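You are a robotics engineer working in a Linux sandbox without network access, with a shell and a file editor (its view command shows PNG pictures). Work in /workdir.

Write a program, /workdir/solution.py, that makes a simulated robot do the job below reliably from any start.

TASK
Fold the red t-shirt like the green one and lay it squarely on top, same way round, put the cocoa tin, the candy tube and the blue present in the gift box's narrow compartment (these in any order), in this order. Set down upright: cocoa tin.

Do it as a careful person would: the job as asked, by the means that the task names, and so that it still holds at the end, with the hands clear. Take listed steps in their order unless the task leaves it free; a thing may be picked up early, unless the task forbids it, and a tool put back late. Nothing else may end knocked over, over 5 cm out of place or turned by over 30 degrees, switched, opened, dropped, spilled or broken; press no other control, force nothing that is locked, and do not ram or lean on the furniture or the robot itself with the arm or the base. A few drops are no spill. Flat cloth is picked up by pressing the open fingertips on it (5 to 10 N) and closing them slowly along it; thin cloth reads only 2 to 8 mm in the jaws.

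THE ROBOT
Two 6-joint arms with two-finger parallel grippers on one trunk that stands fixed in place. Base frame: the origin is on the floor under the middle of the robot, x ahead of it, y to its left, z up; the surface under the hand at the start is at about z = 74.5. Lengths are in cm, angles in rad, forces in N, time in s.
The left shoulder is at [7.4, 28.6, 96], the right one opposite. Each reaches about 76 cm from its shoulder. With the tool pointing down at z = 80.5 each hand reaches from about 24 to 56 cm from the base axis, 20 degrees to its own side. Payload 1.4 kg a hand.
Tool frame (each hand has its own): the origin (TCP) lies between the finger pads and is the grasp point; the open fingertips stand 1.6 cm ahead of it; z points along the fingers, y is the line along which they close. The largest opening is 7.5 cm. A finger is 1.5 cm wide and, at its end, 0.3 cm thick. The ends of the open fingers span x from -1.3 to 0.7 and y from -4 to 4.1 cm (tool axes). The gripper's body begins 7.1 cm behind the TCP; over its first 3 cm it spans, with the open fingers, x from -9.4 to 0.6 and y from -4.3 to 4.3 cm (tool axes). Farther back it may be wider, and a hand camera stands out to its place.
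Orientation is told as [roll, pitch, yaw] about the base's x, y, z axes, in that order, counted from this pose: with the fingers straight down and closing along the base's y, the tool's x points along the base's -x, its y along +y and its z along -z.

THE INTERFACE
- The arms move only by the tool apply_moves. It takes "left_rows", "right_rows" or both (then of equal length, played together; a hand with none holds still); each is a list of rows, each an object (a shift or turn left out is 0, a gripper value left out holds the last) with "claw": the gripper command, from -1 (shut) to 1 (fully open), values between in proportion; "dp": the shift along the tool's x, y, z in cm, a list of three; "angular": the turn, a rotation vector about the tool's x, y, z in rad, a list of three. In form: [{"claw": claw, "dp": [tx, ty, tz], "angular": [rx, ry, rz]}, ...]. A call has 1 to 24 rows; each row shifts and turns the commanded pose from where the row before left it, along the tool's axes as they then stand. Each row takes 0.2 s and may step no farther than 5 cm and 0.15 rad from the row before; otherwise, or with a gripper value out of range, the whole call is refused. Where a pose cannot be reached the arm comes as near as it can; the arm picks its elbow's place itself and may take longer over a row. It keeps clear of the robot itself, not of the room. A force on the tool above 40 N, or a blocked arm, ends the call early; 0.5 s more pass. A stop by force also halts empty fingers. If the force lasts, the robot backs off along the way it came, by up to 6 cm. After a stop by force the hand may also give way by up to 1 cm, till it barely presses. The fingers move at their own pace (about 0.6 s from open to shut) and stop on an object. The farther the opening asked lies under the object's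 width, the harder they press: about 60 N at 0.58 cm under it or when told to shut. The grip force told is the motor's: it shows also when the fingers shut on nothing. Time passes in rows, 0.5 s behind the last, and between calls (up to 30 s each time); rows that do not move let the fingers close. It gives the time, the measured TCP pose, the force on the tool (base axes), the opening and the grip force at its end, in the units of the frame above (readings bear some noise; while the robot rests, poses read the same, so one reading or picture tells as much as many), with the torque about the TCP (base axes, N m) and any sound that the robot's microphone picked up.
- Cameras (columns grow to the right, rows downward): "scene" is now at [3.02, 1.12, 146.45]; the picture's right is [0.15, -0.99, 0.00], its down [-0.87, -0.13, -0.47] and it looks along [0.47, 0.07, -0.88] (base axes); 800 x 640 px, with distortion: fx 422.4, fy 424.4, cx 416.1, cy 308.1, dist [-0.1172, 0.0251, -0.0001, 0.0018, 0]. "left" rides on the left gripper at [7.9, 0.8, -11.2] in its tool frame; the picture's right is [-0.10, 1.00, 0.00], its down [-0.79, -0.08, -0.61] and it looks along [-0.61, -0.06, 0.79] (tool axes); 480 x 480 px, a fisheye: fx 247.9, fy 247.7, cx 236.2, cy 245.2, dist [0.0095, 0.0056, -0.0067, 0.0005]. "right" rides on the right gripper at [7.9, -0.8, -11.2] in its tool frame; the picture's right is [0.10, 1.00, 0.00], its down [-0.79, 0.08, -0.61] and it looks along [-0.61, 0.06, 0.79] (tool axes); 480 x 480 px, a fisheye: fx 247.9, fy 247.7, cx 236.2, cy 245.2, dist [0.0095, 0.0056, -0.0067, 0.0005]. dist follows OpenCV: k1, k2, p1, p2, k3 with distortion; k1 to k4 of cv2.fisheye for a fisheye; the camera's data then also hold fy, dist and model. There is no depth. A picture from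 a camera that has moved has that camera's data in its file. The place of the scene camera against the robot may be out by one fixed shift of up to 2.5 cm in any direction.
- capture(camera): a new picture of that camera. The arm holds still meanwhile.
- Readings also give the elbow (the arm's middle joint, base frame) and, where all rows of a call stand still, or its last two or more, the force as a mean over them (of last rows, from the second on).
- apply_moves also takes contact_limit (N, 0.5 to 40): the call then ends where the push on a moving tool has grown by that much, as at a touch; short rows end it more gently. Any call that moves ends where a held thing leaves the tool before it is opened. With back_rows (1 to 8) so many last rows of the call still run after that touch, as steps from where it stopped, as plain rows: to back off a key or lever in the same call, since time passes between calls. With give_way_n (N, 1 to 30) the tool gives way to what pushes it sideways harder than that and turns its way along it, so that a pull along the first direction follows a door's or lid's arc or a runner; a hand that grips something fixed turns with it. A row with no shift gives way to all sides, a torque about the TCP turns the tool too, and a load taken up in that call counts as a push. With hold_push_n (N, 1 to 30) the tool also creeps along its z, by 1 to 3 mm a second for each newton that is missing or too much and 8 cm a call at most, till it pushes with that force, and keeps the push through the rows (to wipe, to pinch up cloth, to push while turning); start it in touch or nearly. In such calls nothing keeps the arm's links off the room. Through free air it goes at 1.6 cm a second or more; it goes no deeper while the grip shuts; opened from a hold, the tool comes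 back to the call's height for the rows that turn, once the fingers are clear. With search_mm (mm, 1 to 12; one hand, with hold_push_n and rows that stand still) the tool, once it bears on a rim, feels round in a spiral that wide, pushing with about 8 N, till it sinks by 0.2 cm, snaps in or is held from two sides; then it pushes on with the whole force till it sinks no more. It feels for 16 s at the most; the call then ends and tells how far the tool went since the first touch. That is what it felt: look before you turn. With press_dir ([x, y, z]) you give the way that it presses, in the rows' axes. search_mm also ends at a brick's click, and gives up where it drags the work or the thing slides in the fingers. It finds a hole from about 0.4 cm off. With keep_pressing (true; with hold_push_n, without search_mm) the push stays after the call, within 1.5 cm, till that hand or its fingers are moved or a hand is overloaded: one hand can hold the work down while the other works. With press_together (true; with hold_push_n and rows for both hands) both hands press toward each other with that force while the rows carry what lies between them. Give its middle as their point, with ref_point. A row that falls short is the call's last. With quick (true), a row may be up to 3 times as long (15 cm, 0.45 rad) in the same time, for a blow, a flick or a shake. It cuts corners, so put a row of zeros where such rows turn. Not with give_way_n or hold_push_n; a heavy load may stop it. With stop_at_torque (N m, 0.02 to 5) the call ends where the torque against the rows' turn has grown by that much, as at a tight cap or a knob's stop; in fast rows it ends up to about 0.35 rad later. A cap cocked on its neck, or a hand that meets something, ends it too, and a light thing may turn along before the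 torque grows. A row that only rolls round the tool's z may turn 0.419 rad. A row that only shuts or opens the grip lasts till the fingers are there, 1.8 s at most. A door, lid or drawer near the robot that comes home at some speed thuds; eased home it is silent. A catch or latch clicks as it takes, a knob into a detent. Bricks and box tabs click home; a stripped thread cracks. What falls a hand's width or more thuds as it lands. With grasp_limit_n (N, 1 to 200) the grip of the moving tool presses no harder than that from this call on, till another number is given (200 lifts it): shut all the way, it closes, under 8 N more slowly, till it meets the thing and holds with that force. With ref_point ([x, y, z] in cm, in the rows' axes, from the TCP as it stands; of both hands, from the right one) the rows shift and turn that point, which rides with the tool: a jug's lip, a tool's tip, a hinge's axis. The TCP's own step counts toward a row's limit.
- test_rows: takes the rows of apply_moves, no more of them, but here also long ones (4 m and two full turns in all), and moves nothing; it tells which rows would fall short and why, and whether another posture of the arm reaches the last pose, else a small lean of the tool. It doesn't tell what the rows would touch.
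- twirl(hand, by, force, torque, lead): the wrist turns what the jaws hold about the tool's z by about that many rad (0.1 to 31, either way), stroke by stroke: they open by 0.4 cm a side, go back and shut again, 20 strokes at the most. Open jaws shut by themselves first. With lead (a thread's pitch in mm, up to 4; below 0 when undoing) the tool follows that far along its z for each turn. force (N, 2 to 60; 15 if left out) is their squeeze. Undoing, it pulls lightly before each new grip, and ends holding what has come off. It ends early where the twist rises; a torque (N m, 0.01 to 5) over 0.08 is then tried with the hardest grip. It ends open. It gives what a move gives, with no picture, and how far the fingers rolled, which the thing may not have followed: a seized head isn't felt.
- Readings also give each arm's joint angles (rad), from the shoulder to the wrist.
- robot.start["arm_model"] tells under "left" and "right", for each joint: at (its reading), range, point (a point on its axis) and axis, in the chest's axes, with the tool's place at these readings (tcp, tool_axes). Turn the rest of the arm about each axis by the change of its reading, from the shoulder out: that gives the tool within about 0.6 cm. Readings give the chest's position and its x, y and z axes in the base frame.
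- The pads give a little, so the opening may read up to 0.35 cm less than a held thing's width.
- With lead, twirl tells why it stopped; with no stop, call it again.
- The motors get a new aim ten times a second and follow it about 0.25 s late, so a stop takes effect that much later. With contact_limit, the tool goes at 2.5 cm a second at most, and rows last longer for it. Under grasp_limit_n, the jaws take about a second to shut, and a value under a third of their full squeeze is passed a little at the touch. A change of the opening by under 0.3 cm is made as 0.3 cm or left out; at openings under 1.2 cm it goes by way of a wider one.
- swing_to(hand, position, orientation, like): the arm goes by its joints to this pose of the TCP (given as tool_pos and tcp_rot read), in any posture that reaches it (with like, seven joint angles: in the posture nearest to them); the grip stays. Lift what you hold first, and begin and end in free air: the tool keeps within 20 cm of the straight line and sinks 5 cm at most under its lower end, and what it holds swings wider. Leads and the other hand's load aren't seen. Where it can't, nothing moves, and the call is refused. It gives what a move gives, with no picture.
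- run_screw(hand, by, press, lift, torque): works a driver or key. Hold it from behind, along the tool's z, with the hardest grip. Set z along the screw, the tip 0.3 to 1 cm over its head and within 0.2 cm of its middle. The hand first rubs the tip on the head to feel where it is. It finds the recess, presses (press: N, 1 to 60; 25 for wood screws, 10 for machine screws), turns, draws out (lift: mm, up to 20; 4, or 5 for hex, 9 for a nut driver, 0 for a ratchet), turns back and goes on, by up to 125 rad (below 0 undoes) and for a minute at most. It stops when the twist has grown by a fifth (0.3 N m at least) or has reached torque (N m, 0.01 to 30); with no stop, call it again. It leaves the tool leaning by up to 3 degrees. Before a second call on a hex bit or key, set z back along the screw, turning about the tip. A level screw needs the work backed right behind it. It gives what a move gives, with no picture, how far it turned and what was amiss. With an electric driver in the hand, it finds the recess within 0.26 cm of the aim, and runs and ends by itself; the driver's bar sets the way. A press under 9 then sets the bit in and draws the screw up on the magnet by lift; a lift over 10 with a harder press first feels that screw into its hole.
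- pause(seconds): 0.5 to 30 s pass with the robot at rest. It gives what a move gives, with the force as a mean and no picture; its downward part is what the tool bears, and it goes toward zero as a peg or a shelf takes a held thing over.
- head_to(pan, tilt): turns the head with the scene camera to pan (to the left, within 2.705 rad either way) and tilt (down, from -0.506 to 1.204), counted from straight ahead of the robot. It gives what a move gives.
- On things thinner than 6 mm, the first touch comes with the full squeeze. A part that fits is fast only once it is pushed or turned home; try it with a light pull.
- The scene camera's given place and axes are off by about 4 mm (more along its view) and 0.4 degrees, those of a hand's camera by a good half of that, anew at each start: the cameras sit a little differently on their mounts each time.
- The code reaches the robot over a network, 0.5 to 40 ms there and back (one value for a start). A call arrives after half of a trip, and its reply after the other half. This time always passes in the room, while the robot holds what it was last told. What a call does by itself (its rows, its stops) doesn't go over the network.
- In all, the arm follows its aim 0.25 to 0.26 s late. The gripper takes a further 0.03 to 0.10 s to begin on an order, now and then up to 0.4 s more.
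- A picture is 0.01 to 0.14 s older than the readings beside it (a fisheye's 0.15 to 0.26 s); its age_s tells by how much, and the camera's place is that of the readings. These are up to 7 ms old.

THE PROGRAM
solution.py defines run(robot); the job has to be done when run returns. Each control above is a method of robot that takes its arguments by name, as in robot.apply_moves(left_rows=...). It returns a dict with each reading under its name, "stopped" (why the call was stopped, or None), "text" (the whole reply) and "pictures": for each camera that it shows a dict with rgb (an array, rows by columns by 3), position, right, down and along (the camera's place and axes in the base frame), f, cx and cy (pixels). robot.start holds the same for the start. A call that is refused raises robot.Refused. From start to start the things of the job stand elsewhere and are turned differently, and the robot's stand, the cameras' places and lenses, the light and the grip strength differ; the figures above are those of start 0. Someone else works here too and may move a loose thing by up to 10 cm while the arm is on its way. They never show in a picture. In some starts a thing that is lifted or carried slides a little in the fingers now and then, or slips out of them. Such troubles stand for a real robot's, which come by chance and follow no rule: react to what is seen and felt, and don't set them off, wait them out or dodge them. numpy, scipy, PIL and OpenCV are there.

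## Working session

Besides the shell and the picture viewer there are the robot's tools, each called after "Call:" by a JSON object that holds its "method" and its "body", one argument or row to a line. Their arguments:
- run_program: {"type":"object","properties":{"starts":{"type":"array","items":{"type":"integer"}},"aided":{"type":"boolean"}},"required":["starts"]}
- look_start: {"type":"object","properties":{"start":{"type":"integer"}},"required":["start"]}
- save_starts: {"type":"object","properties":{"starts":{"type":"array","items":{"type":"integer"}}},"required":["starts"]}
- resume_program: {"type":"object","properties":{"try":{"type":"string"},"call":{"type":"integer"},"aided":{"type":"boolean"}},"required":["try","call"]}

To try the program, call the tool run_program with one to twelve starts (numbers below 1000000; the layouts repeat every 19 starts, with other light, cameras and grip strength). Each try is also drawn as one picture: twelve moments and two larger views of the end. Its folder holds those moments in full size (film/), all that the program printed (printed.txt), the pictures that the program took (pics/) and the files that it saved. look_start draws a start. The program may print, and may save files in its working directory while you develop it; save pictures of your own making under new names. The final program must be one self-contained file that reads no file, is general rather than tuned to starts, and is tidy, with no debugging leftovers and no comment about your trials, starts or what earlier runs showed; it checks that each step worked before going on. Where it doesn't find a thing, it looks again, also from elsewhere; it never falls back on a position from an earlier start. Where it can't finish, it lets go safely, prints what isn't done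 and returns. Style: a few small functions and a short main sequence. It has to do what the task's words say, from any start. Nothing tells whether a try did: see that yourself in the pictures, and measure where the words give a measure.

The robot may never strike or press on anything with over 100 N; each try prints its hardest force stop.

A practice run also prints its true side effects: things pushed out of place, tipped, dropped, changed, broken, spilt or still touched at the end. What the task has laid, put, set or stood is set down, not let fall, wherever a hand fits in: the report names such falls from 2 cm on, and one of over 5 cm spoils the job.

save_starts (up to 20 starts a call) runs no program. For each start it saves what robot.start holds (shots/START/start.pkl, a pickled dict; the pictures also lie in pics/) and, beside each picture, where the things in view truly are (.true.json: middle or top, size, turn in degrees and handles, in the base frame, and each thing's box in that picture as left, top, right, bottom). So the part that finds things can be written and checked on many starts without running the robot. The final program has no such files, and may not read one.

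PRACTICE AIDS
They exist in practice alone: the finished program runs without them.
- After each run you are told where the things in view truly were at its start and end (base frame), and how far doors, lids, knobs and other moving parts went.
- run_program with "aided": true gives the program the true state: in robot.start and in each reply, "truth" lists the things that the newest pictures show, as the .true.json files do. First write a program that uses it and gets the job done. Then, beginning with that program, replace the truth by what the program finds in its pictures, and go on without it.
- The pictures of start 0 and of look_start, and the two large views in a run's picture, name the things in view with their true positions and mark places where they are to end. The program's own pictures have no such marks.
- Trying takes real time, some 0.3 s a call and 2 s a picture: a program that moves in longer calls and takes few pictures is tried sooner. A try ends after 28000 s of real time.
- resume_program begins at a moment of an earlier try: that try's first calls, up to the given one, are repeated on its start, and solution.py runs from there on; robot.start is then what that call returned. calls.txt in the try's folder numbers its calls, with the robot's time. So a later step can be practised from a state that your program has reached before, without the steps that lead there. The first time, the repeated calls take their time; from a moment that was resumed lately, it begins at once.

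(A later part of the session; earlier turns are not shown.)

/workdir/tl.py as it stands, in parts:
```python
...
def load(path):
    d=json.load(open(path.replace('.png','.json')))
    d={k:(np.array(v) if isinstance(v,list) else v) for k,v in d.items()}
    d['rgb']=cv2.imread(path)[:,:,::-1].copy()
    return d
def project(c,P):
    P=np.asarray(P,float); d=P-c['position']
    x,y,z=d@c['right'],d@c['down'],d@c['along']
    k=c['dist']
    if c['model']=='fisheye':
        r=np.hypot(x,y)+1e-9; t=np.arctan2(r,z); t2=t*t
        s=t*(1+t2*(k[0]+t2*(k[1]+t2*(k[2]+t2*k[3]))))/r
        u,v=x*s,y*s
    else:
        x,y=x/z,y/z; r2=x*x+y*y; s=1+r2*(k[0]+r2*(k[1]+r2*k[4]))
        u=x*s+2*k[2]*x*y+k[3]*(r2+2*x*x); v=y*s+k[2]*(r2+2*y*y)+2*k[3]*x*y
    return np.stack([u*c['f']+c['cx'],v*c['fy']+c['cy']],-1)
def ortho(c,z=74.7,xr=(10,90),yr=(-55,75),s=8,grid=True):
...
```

View /workdir/v/a.png

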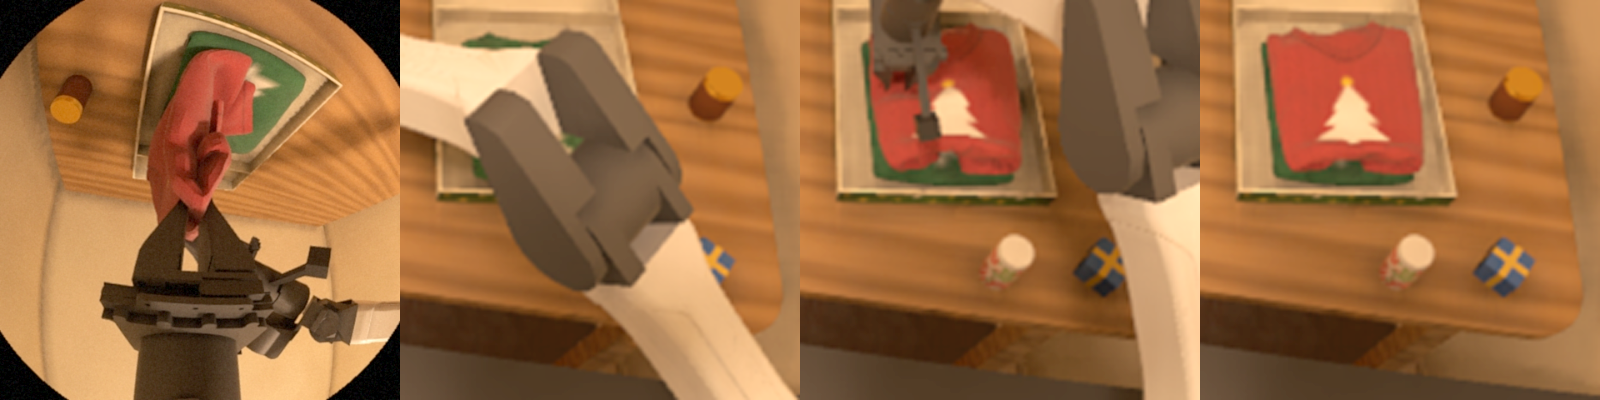

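Call:
{"method": "run_program", "body": {
  "starts": [136,137,138,139,140,141,142,143,144,145,146,147]
}}

```text
start 136: the program ran to its end; ended at 308 s after 201 calls; force stops 0; side effects: none; picture: runs/060_start136/film.png
truly, at the start (base frame, cm): red t-shirt middle [54.9, 36.4, 74.7], its own corners (two of the hem, then the upper outer ends) [[33.8, 17.2, 74.7], [30.0, 50.3, 74.7], [63.5, 62.7, 74.8], [69.2, 12.6, 74.8]], the middle of its top edge [75.1, 38.7, 74.7], 100% lying open; cocoa tin middle [51.3, -30.1, 77.5], turned 14.0 degrees; gift box's narrow compartment top [59.5, -9.4, 74.9], turned -91.0 degrees; candy tube middle [27.5, -27.6, 78.2], turned -157.0 degrees; blue present middle [37.7, -34.1, 76.3], turned -26.0 degrees; folded green t-shirt middle [41.4, -9.1, 75.9], turned -91.0 degrees; flat gift box middle [46.3, -9.2, 76.0], turned -91.0 degrees
truly, at the end (base frame, cm): red t-shirt middle [40.2, -9.3, 78.3], its own corners (two of the hem, then the upper outer ends) [[49.2, -6.3, 78.2], [45.5, -11.0, 78.2], [40.9, -4.0, 77.1], [40.2, -11.6, 78.1]], the middle of its top edge [50.5, -10.2, 77.3], 25% lying open; cocoa tin middle [58.6, -3.3, 77.9], turned 12.0 degrees; gift box's narrow compartment top [59.5, -9.4, 74.9], turned -91.0 degrees; candy tube middle [58.8, -10.0, 78.6], turned -96.0 degrees; blue present middle [59.7, -16.9, 76.7], turned -7.0 degrees; folded green t-shirt middle [41.4, -9.1, 75.9], turned -91.0 degrees
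Done.

start 137: the program ran to its end; ended at 299 s after 201 calls; force stops 0; side effects: none; picture: runs/060_start137/film.png
truly, at the start (base frame, cm): red t-shirt middle [50.6, 29.2, 74.7], its own corners (two of the hem, then the upper outer ends) [[24.0, 18.9, 74.7], [32.3, 51.1, 74.7], [68.0, 50.8, 74.8], [55.4, 2.0, 74.8]], the middle of its top edge [70.2, 24.2, 74.7], 100% lying open; cocoa tin middle [32.0, -35.2, 77.5], turned -40.0 degrees; gift box's narrow compartment top [57.0, -12.5, 74.9], turned -83.0 degrees; candy tube middle [55.7, -35.7, 78.2], turned 23.0 degrees; blue present middle [40.7, -33.5, 76.3], turned 26.0 degrees; folded green t-shirt middle [39.0, -14.7, 75.9], turned -84.0 degrees; flat gift box middle [43.9, -14.0, 76.0], turned -83.0 degrees
truly, at the end (base frame, cm): red t-shirt middle [37.9, -14.8, 78.3], its own corners (two of the hem, then the upper outer ends) [[46.0, -10.7, 78.5], [47.4, -14.5, 78.2], [38.6, -9.2, 77.1], [40.7, -14.9, 78.1]], the middle of its top edge [48.5, -13.8, 78.6], 24% lying open; cocoa tin middle [56.7, -13.3, 77.9], turned -3.0 degrees; gift box's narrow compartment top [57.0, -12.5, 74.9], turned -83.0 degrees; candy tube middle [55.7, -6.8, 78.6], turned 35.0 degrees; blue present middle [57.5, -20.4, 76.7], turned 5.0 degrees; folded green t-shirt middle [39.0, -14.6, 75.9], turned -84.0 degrees; flat gift box middle [43.9, -14.0, 76.0], turned -83.0 degrees
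Done.

start 138: the program ran to its end; ended at 310 s after 196 calls; force stops 0; side effects: none; picture: runs/060_start138/film.png
truly, at the start (base frame, cm): red t-shirt middle [49.6, 28.3, 74.7], its own corners (two of the hem, then the upper outer ends) [[28.8, 8.8, 74.7], [24.5, 41.8, 74.7], [57.8, 54.8, 74.8], [64.2, 4.7, 74.8]], the middle of its top edge [69.7, 30.9, 74.7], 100% lying open; cocoa tin middle [51.7, -40.6, 77.5], turned -66.0 degrees; gift box's narrow compartment top [59.5, -18.3, 74.9], turned -100.0 degrees; candy tube middle [22.4, -26.8, 78.2], turned 59.0 degrees; blue present middle [42.7, -37.9, 76.3], turned -86.0 degrees; folded green t-shirt middle [41.6, -15.0, 75.9], turned -101.0 degrees; flat gift box middle [46.5, -15.9, 76.0], turned -100.0 degrees
truly, at the end (base frame, cm): red t-shirt middle [40.5, -15.9, 78.5], its own corners (two of the hem, then the upper outer ends) [[45.5, -14.1, 78.7], [50.7, -19.1, 77.1], [42.8, -12.2, 77.1], [42.3, -16.1, 77.5]], the middle of its top edge [50.1, -17.3, 77.8], 23% lying open; cocoa tin middle [59.9, -12.7, 77.9], turned -62.0 degrees; gift box's narrow compartment top [59.5, -18.3, 74.9], turned -100.0 degrees; candy tube middle [59.6, -19.5, 78.6], turned -54.0 degrees; blue present middle [58.1, -26.0, 76.7], turned -102.0 degrees; folded green t-shirt middle [41.7, -15.0, 75.9], turned -101.0 degrees; flat gift box middle [46.5, -15.9, 76.0], turned -100.0 degrees
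Done.

start 139: the program ran to its end; ended at 320 s after 205 calls; force stops 0; side effects: none; picture: runs/060_start139/film.png
truly, at the start (base frame, cm): red t-shirt middle [48.3, 29.6, 74.7], its own corners (two of the hem, then the upper outer ends) [[22.6, 17.3, 74.7], [28.5, 50.1, 74.7], [64.1, 52.4, 74.8], [55.1, 2.7, 74.8]], the middle of its top edge [68.3, 26.0, 74.7], 100% lying open; cocoa tin middle [29.7, -40.2, 77.5], turned 3.0 degrees; gift box's narrow compartment top [55.5, -14.9, 74.9], turned -95.0 degrees; candy tube middle [35.6, -32.3, 78.2], turned 63.0 degrees; blue present middle [51.0, -41.0, 76.3], turned -109.0 degrees; folded green t-shirt middle [37.4, -13.3, 75.9], turned -96.0 degrees; flat gift box middle [42.3, -13.7, 76.0], turned -95.0 degrees
truly, at the end (base frame, cm): red t-shirt middle [36.3, -12.8, 78.2], its own corners (two of the hem, then the upper outer ends) [[45.1, -10.4, 78.1], [45.3, -16.2, 77.1], [37.7, -9.3, 77.1], [37.3, -16.8, 77.4]], the middle of its top edge [47.0, -14.1, 77.4], 28% lying open; cocoa tin middle [55.6, -15.7, 77.9], turned 13.0 degrees; gift box's narrow compartment top [55.5, -14.9, 74.9], turned -95.0 degrees; candy tube middle [56.0, -9.3, 78.6], turned 63.0 degrees; blue present middle [54.8, -22.8, 76.7], turned -94.0 degrees; folded green t-shirt middle [37.4, -13.3, 75.9], turned -96.0 degrees; flat gift box middle [42.3, -13.7, 76.0], turned -95.0 degrees
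Done.

start 140: the program ran to its end; ended at 315 s after 207 calls; force stops 0; side effects: none; picture: runs/060_start140/film.png
truly, at the start (base frame, cm): red t-shirt middle [47.9, 31.0, 74.7], its own corners (two of the hem, then the upper outer ends) [[22.7, 17.7, 74.7], [27.2, 50.7, 74.7], [62.7, 54.5, 74.8], [55.9, 4.5, 74.8]], the middle of its top edge [68.0, 28.3, 74.7], 100% lying open; cocoa tin middle [24.0, -39.3, 77.5], turned 88.0 degrees; gift box's narrow compartment top [54.0, -17.9, 74.9], turned -87.0 degrees; candy tube middle [39.7, -40.9, 78.2], turned 132.0 degrees; blue present middle [48.9, -38.9, 76.3], turned -140.0 degrees; folded green t-shirt middle [35.8, -19.1, 75.9], turned -87.0 degrees; flat gift box middle [40.7, -18.7, 76.0], turned -87.0 degrees
truly, at the end (base frame, cm): red t-shirt middle [34.1, -19.0, 78.2], its own corners (two of the hem, then the upper outer ends) [[43.4, -17.4, 78.1], [41.1, -19.9, 78.0], [34.5, -13.9, 77.1], [34.1, -23.1, 78.0]], the middle of its top edge [44.9, -19.0, 77.1], 26% lying open; cocoa tin middle [53.8, -18.8, 77.9], turned 98.0 degrees; gift box's narrow compartment top [54.0, -17.9, 74.9], turned -87.0 degrees; candy tube middle [53.9, -12.1, 78.6], turned 162.0 degrees; blue present middle [54.7, -25.8, 76.7], turned -85.0 degrees; folded green t-shirt middle [35.9, -19.0, 75.9], turned -87.0 degrees; flat gift box middle [40.7, -18.7, 76.0], turned -87.0 degrees
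Done.

start 141: the program ran to its end; ended at 323 s after 210 calls; force stops 0; side effects: none; picture: runs/060_start141/film.png
truly, at the start (base frame, cm): red t-shirt middle [46.8, 29.0, 74.7], its own corners (two of the hem, then the upper outer ends) [[24.1, 11.7, 74.7], [23.2, 45.0, 74.7], [57.6, 54.6, 74.8], [59.0, 4.1, 74.8]], the middle of its top edge [67.1, 29.6, 74.7], 100% lying open; cocoa tin middle [47.7, -40.4, 77.5], turned -120.0 degrees; gift box's narrow compartment top [61.8, -12.8, 74.9], turned -73.0 degrees; candy tube middle [25.7, -38.3, 78.2], turned 20.0 degrees; blue present middle [40.2, -39.4, 76.3], turned -79.0 degrees; folded green t-shirt middle [44.4, -18.1, 75.9], turned -74.0 degrees; flat gift box middle [49.1, -16.6, 76.0], turned -73.0 degrees
truly, at the end (base frame, cm): red t-shirt middle [42.6, -18.2, 78.3], its own corners (two of the hem, then the upper outer ends) [[49.0, -11.8, 78.5], [53.8, -17.1, 77.2], [42.2, -13.1, 77.1], [45.1, -20.4, 77.9]], the middle of its top edge [52.9, -15.8, 77.9], 25% lying open; cocoa tin middle [60.1, -6.7, 77.9], turned -90.0 degrees; gift box's narrow compartment top [61.8, -12.8, 74.9], turned -73.0 degrees; candy tube middle [61.7, -13.4, 78.6], turned 107.0 degrees; blue present middle [64.4, -19.8, 76.7], turned -74.0 degrees; folded green t-shirt middle [44.4, -18.1, 75.9], turned -74.0 degrees; flat gift box middle [49.1, -16.6, 76.0], turned -73.0 degrees
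Done.

start 142: the program ran to its end; ended at 320 s after 210 calls; force stops 0; side effects: none; picture: runs/060_start142/film.png
truly, at the start (base frame, cm): red t-shirt middle [52.1, 31.6, 74.7], its own corners (two of the hem, then the upper outer ends) [[31.5, 11.9, 74.7], [26.9, 44.9, 74.7], [60.0, 58.1, 74.8], [66.9, 8.2, 74.8]], the middle of its top edge [72.2, 34.4, 74.7], 100% lying open; cocoa tin middle [33.7, -32.9, 77.5], turned -52.0 degrees; gift box's narrow compartment top [64.0, -11.3, 74.9], turned -95.0 degrees; candy tube middle [54.4, -32.6, 78.2], turned 80.0 degrees; blue present middle [47.0, -31.7, 76.3], turned 43.0 degrees; folded green t-shirt middle [45.9, -9.7, 75.9], turned -96.0 degrees; flat gift box middle [50.8, -10.1, 76.0], turned -95.0 degrees
truly, at the end (base frame, cm): red t-shirt middle [44.7, -10.1, 78.2], its own corners (two of the hem, then the upper outer ends) [[53.1, -4.3, 78.4], [54.5, -14.9, 77.1], [50.0, -7.7, 77.1], [48.5, -14.4, 77.9]], the middle of its top edge [55.2, -9.4, 77.1], 27% lying open; cocoa tin middle [63.8, -11.7, 77.9], turned -25.0 degrees; gift box's narrow compartment top [63.9, -11.3, 74.9], turned -95.0 degrees; candy tube middle [64.2, -5.0, 78.6], turned 97.0 degrees; blue present middle [63.6, -18.4, 76.7], turned 84.0 degrees
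Done.

start 143: the program ran to its end; ended at 363 s after 244 calls; force stops 0; side effects: none; picture: runs/060_start143/film.png
truly, at the start (base frame, cm): red t-shirt middle [45.0, 30.3, 74.7], its own corners (two of the hem, then the upper outer ends) [[21.3, 14.4, 74.7], [22.5, 47.7, 74.7], [57.4, 55.1, 74.8], [55.6, 4.7, 74.8]], the middle of its top edge [65.3, 29.6, 74.7], 100% lying open; cocoa tin middle [21.1, -32.1, 77.5], turned 86.0 degrees; gift box's narrow compartment top [48.3, -9.9, 74.9], turned -89.0 degrees; candy tube middle [37.9, -28.5, 78.2], turned 172.0 degrees; blue present middle [46.2, -35.1, 76.3], turned -108.0 degrees; folded green t-shirt middle [30.1, -10.2, 75.9], turned -90.0 degrees; flat gift box middle [35.0, -10.1, 76.0], turned -89.0 degrees
truly, at the end (base frame, cm): red t-shirt middle [29.1, -9.3, 78.5], its own corners (two of the hem, then the upper outer ends) [[36.1, -2.9, 78.8], [36.3, -10.3, 78.4], [29.0, -4.0, 77.1], [32.5, -10.8, 79.0]], the middle of its top edge [38.3, -9.3, 77.1], 23% lying open; cocoa tin middle [48.4, -10.4, 77.9], turned 57.0 degrees; gift box's narrow compartment top [48.3, -9.9, 74.9], turned -89.0 degrees; candy tube middle [47.9, -4.0, 78.6], turned 172.0 degrees; blue present middle [48.4, -17.7, 76.7], turned -92.0 degrees; folded green t-shirt middle [30.1, -10.2, 75.9], turned -90.0 degrees; flat gift box middle [35.0, -10.1, 76.0], turned -89.0 degrees
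Trying again with the cocoa tin: a pose is out of reach
Trying again with the cocoa tin: a pose is out of reach
Done.

start 144: the program ran to its end; ended at 331 s after 215 calls; force stops 0; side effects: none; picture: runs/060_start144/film.png
truly, at the start (base frame, cm): red t-shirt middle [47.8, 33.8, 74.7], its own corners (two of the hem, then the upper outer ends) [[23.4, 19.2, 74.7], [26.1, 52.3, 74.7], [61.3, 58.0, 74.8], [57.2, 7.8, 74.8]], the middle of its top edge [68.0, 32.2, 74.7], 100% lying open; cocoa tin middle [25.0, -34.4, 77.5], turned 103.0 degrees; gift box's narrow compartment top [56.3, -12.6, 74.9], turned -97.0 degrees; candy tube middle [32.9, -34.2, 78.2], turned -83.0 degrees; blue present middle [53.6, -36.7, 76.3], turned -22.0 degrees; folded green t-shirt middle [38.3, -10.5, 75.9], turned -97.0 degrees; flat gift box middle [43.2, -11.0, 76.0], turned -97.0 degrees
truly, at the end (base frame, cm): red t-shirt middle [38.5, -8.5, 78.3], its own corners (two of the hem, then the upper outer ends) [[46.1, -3.2, 78.0], [46.1, -11.6, 77.2], [41.7, -7.0, 77.1], [44.2, -12.3, 77.9]], the middle of its top edge [48.2, -8.7, 77.1], 26% lying open; cocoa tin middle [56.3, -12.6, 77.9], turned 165.0 degrees; gift box's narrow compartment top [56.3, -12.6, 74.9], turned -97.0 degrees; candy tube middle [55.7, -5.9, 78.6], turned -63.0 degrees; blue present middle [54.8, -19.5, 76.7], turned -6.0 degrees; folded green t-shirt middle [38.3, -10.5, 75.9], turned -97.0 degrees; flat gift box middle [43.2, -11.0, 76.0], turned -97.0 degrees
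Done.

start 145: the program ran to its end; ended at 312 s after 208 calls; force stops 0; side effects: none; picture: runs/060_start145/film.png
truly, at the start (base frame, cm): red t-shirt middle [57.6, 34.0, 74.7], its own corners (two of the hem, then the upper outer ends) [[33.2, 19.3, 74.7], [35.8, 52.5, 74.7], [71.0, 58.3, 74.8], [67.1, 8.0, 74.8]], the middle of its top edge [77.8, 32.5, 74.7], 100% lying open; cocoa tin middle [33.1, -38.5, 77.5], turned 88.0 degrees; gift box's narrow compartment top [66.2, -15.6, 74.9], turned -79.0 degrees; candy tube middle [39.5, -41.2, 78.2], turned 111.0 degrees; blue present middle [53.7, -40.6, 76.3], turned 122.0 degrees; folded green t-shirt middle [48.4, -19.1, 75.9], turned -79.0 degrees; flat gift box middle [53.2, -18.1, 76.0], turned -79.0 degrees
truly, at the end (base frame, cm): red t-shirt middle [47.2, -19.1, 78.4], its own corners (two of the hem, then the upper outer ends) [[55.1, -13.3, 78.3], [57.4, -22.0, 77.1], [49.7, -16.3, 77.1], [50.2, -23.1, 78.4]], the middle of its top edge [57.6, -17.1, 77.5], 24% lying open; cocoa tin middle [64.3, -16.8, 77.9], turned 123.0 degrees; gift box's narrow compartment top [66.1, -15.6, 74.9], turned -79.0 degrees; candy tube middle [65.4, -9.9, 78.6], turned 141.0 degrees; blue present middle [68.0, -22.6, 76.7], turned -147.0 degrees; folded green t-shirt middle [48.3, -19.0, 75.9], turned -79.0 degrees
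Done.

start 146: the program ran to its end; ended at 296 s after 197 calls; force stops 0; side effects: none; picture: runs/060_start146/film.png
truly, at the start (base frame, cm): red t-shirt middle [52.5, 29.9, 74.7], its own corners (two of the hem, then the upper outer ends) [[29.9, 12.5, 74.7], [28.8, 45.8, 74.7], [63.2, 55.5, 74.8], [64.8, 5.1, 74.8]], the middle of its top edge [72.8, 30.6, 74.7], 100% lying open; cocoa tin middle [30.6, -29.6, 77.5], turned -38.0 degrees; gift box's narrow compartment top [57.6, -7.7, 74.9], turned -91.0 degrees; candy tube middle [41.5, -25.8, 78.2], turned -18.0 degrees; blue present middle [48.4, -25.4, 76.3], turned -111.0 degrees; folded green t-shirt middle [39.5, -7.3, 75.9], turned -92.0 degrees; flat gift box middle [44.4, -7.3, 76.0], turned -91.0 degrees
truly, at the end (base frame, cm): red t-shirt middle [39.4, -6.6, 78.2], its own corners (two of the hem, then the upper outer ends) [[50.2, -0.5, 78.2], [49.1, -7.6, 77.1], [40.0, -1.4, 77.1], [42.7, -9.7, 77.9]], the middle of its top edge [49.8, -7.4, 78.4], 25% lying open; cocoa tin middle [57.5, -8.6, 77.9], turned 2.0 degrees; gift box's narrow compartment top [57.6, -7.7, 74.9], turned -91.0 degrees; candy tube middle [56.9, -1.9, 78.6], turned -27.0 degrees; blue present middle [57.3, -15.2, 76.7], turned -95.0 degrees; folded green t-shirt middle [39.5, -7.3, 75.9], turned -92.0 degrees
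Done.

start 147: the program ran to its end; ended at 328 s after 203 calls; force stops 1, the hardest at 40 N; side effects: none; picture: runs/060_start147/film.png
truly, at the start (base frame, cm): red t-shirt middle [54.1, 32.3, 74.7], its own corners (two of the hem, then the upper outer ends) [[30.1, 16.9, 74.7], [31.9, 50.1, 74.7], [66.9, 56.8, 74.8], [64.2, 6.4, 74.8]], the middle of its top edge [74.4, 31.2, 74.7], 100% lying open; cocoa tin middle [53.6, -35.0, 77.5], turned 94.0 degrees; gift box's narrow compartment top [68.0, -10.5, 74.9], turned -83.0 degrees; candy tube middle [29.4, -20.3, 78.2], turned 56.0 degrees; blue present middle [31.1, -31.9, 76.3], turned -124.0 degrees; folded green t-shirt middle [50.0, -12.7, 75.9], turned -84.0 degrees; flat gift box middle [54.9, -12.1, 76.0], turned -83.0 degrees
truly, at the end (base frame, cm): red t-shirt middle [49.3, -13.3, 78.3], its own corners (two of the hem, then the upper outer ends) [[54.7, -9.9, 77.9], [56.8, -13.0, 77.8], [50.3, -9.4, 77.1], [52.0, -16.2, 77.9]], the middle of its top edge [59.0, -13.1, 77.4], 26% lying open; cocoa tin middle [68.7, -10.9, 77.9], turned 106.0 degrees; gift box's narrow compartment top [68.0, -10.5, 74.9], turned -83.0 degrees; candy tube middle [66.5, -4.7, 78.6], turned -5.0 degrees; blue present middle [69.8, -17.5, 76.7], turned -63.0 degrees
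Done.
```

```bash
cd /workdir; python ext.py -v 060; python fin.py v/f.png 6 10 79 $(ls -d runs/060_* | sort -t t -k3 -n); grep -n -i -E "stop|force" runs/060_start147/calls.txt | head
```

```text
 136 -11.4   9.9  -9.7   8.9  21.4  18.6  -9.5   8.3  -1.1  -5.8  -2.1  18.4   9.3
 137 -11.2  10.6  -9.0   8.5  21.8  17.5  -8.9   8.4  -1.1   1.0   0.1  17.5   9.5
 138 -11.5  11.1  -9.9   7.0  22.6  16.8  -9.7   6.6  -1.2   2.1  -0.6  16.8   9.2
 139 -11.7  11.7 -10.0   9.3  23.4  19.3  -9.6   9.0  -2.9  -1.0  -3.2  18.9   9.5
 140 -11.6  10.0  -9.8   9.4  21.7  19.2  -9.4   8.9   2.5  -5.1  -0.5  19.3   9.5
 141 -12.0  10.2  -9.0   9.5  22.3  18.5  -8.7   8.8  -1.1  -4.3  -3.3  18.1   9.3
 142 -12.1  11.1 -10.3  10.0  23.2  20.2 -10.1   8.7  -1.4   9.1   6.7  20.1   9.1
 143 -11.0   9.4  -8.8   9.8  20.4  18.6  -7.9   9.1   7.3   6.7   4.7  17.8   9.4
 144 -11.6  11.5  -8.0  11.9  23.1  19.9  -7.8  10.9   0.2  14.8   0.7  19.8   8.5
 145 -11.3  10.5 -10.6   9.0  21.8  19.7  -9.0   8.8 -18.7  -0.1  -5.7  19.5   8.7
 146 -11.4  12.4  -8.6   9.3  23.8  17.9  -8.5   8.9  -1.4   3.8   0.4  17.8   9.1
 147 -10.4   9.8 -11.1   8.9  20.3  20.0 -10.7   8.7  -3.6  -0.6  -1.8  19.9   9.2
060   umin  umax  vmin  vmax   len   wid  Rmid  Lmid  Rang  Lang  rect rectw fill
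     -11.4  10.7  -9.6   9.3  22.1  18.8  -9.1   8.8  -1.9   1.7  -0.4  18.7   9.2
       0.4   0.9   0.9   1.1   1.1   1.0   0.8   0.9   5.7   5.8   3.3   1.0   0.3
```

View /workdir/v/f.png

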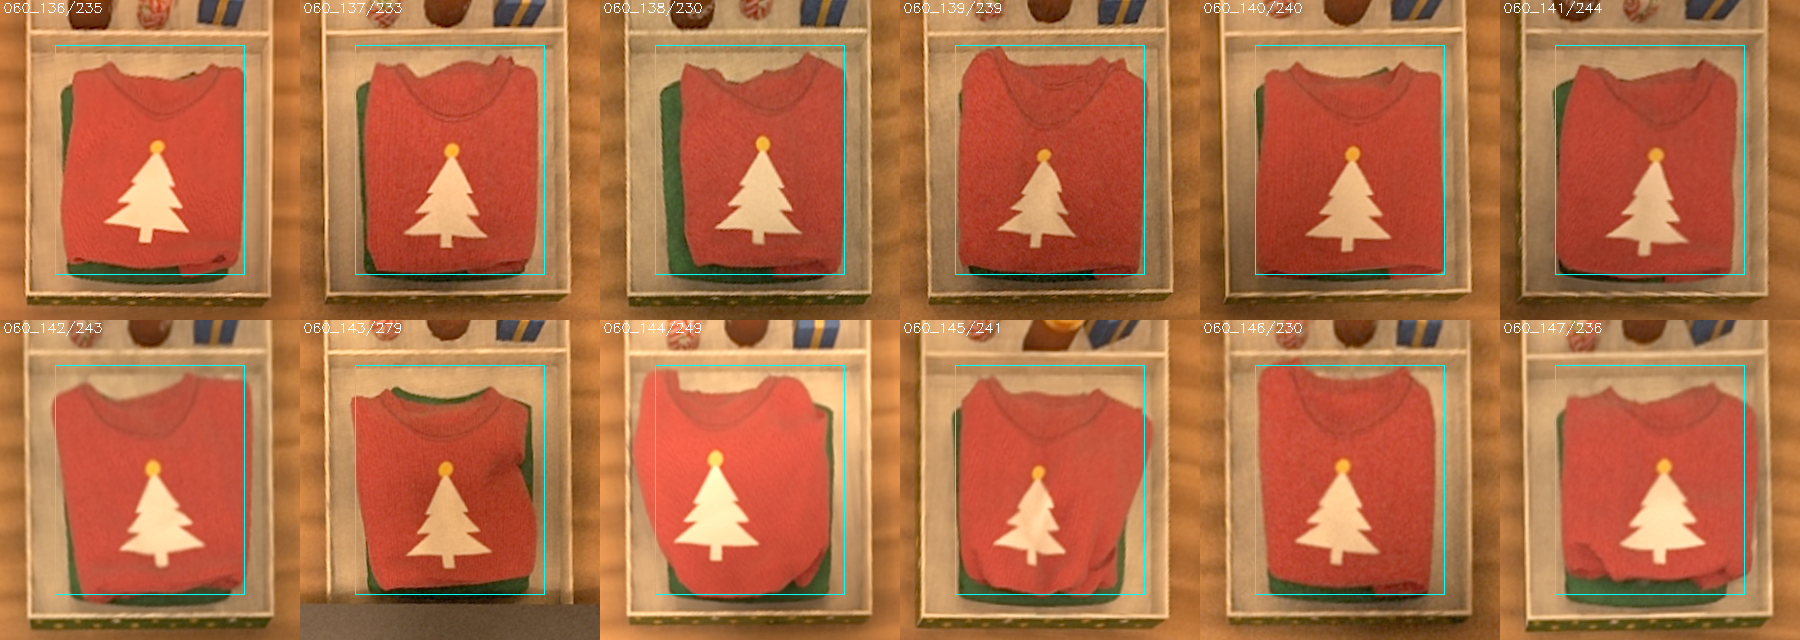

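```bash
cd /workdir; python - <<'EOF'
import cv2,numpy as np,glob
from tl import *
g=lambda im:np.clip(255*(im/255.)**.7*1.1,0,255).astype('uint8')
rows=[]
for r,n in (('060',144),('060',145),('060',147),('060',143)):
    d=f'runs/{r}_start{n}/pics/'
    fs=sorted(glob.glob(d+'*.png')); sc=[f for f in fs if 'scene' in f]
    names=[f.split('/')[-1][:-4] for f in fs]
    k=max(i for i,f in enumerate(fs) if 'left' in f)
    before=[f for f in fs[:k] if 'scene' in f][-1]
    after=next(f for f in fs[k:] if 'scene' in f)
    rs=fs[k+1:fs.index(after)]
    print(n,before[-13:],[f[-13:-4] for f in rs],after[-13:])
    c=load(before); c['position'][2]-=1.4
    ims=[ortho(c,75.5,(22,64),(0,42),7.2,False)[:300,:300]]+[cv2.resize(cv2.imread(f)[:400,40:440],(300,300)) for f in (rs[1],rs[2],rs[-1])]
    a=cv2.imread(after); ims.append(cv2.resize(a[190:440,400:650],(300,300),interpolation=cv2.INTER_CUBIC))
    rows.append(np.hstack(ims))
cv2.imwrite('v/a.png',g(np.vstack(rows)))
EOF
```

```text
144 073_scene.png ['095_right', '098_right', '114_right', '120_right'] 167_scene.png
145 069_scene.png ['091_right', '094_right', '109_right'] 157_scene.png
147 071_scene.png ['093_right', '096_right', '112_right'] 160_scene.png
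143 078_scene.png ['100_right', '103_right', '119_right', '125_right'] 172_scene.png
```

View /workdir/v/a.png

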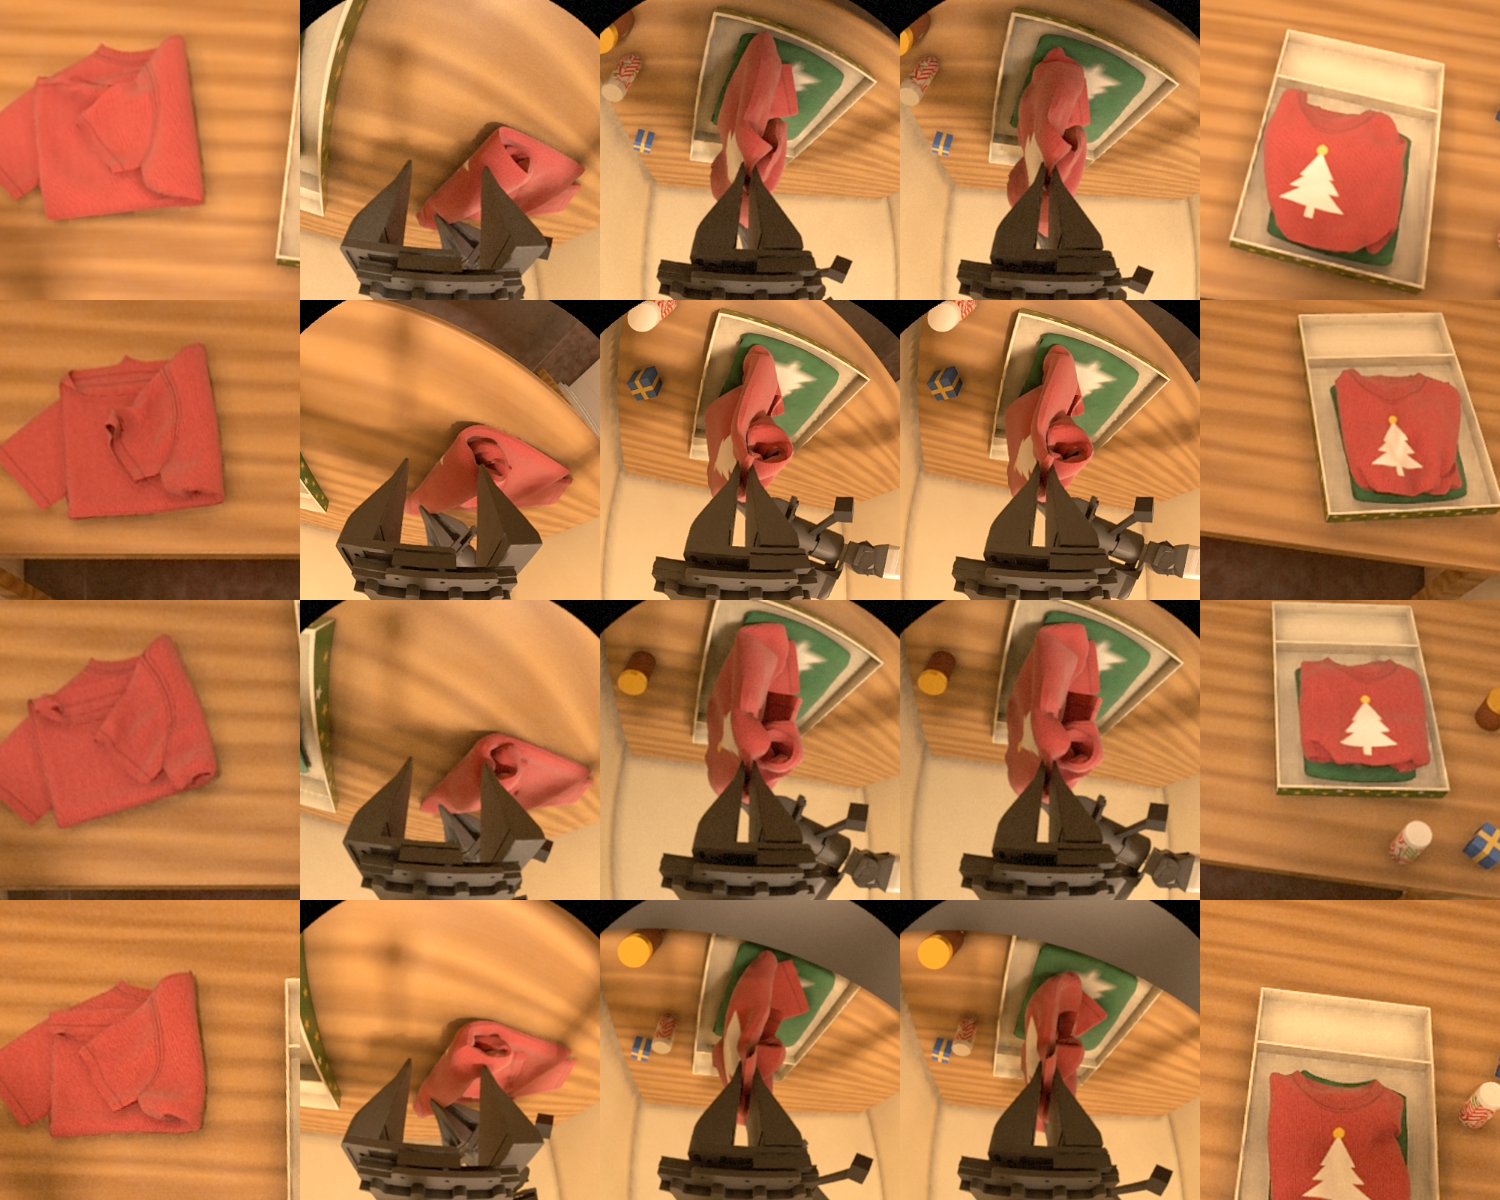

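```bash
cd /workdir && python - <<'EOF'
import cv2,numpy as np,glob
g=lambda im:np.clip(255*(im/255.)**.7*1.1,0,255).astype('uint8')
cols=[]
for r,n in (('054',52),('054',71),('054',90),('057',202),('057',204),('058',71),('059',126),('058',90),('059',128),('060',145),('060',147)):
    d=f'runs/{r}_start{n}/pics/'
    fs=sorted(glob.glob(d+'*.png'))
    k=max(i for i,f in enumerate(fs) if 'left' in f)
    after=next(f for f in fs[k:] if 'scene' in f)
    rs=fs[k+1:fs.index(after)]
    im=np.vstack([cv2.resize(cv2.imread(rs[1])[130:310,170:350],(160,160)),cv2.resize(cv2.imread(rs[-1])[40:290,150:330],(160,222))])
    cv2.putText(im,f'{r}_{n}',(3,12),0,.45,(255,255,255),1); cols.append(im)
cv2.imwrite('v/a.png',g(np.hstack(cols)))
EOF
```

```text
(no output)
```

View /workdir/v/a.png

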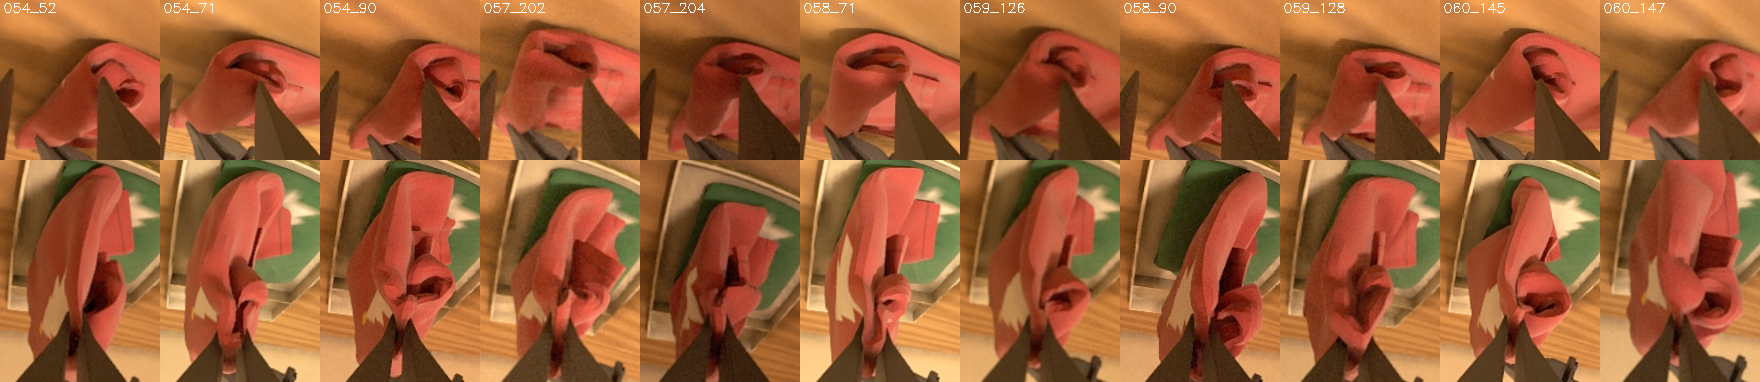

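```bash
cd /workdir && diff old/055/solution.py old/059/solution.py; diff solution.py old/059/solution.py && echo same; wc solution.py
```

```text
844c844
<     approach(rig, eyes, fold, L, rad([-3, 0, -25]), rad([0, 0, 6]), .5)
---
>     approach(rig, eyes, fold, L, rad([-3, 0, -25]), rad([0, 0, 10]), .5)
854a855
>     fold.aim = fold.aim.shifted(2.5 * (R.angles[1] - rad(30)) * fold.aim.u)  # the more that hand tilts, the nearer the cloth lands
1278c1279,1280
<         except Trouble:
---
>         except Trouble as trouble:
>             print(f'Trying again with the {gift.name}:', trouble)
1290c1292,1293
<         except Trouble:
---
>         except Trouble as trouble:
>             print('Trying again:', trouble)
same
 1315  9053 66273 solution.py
```

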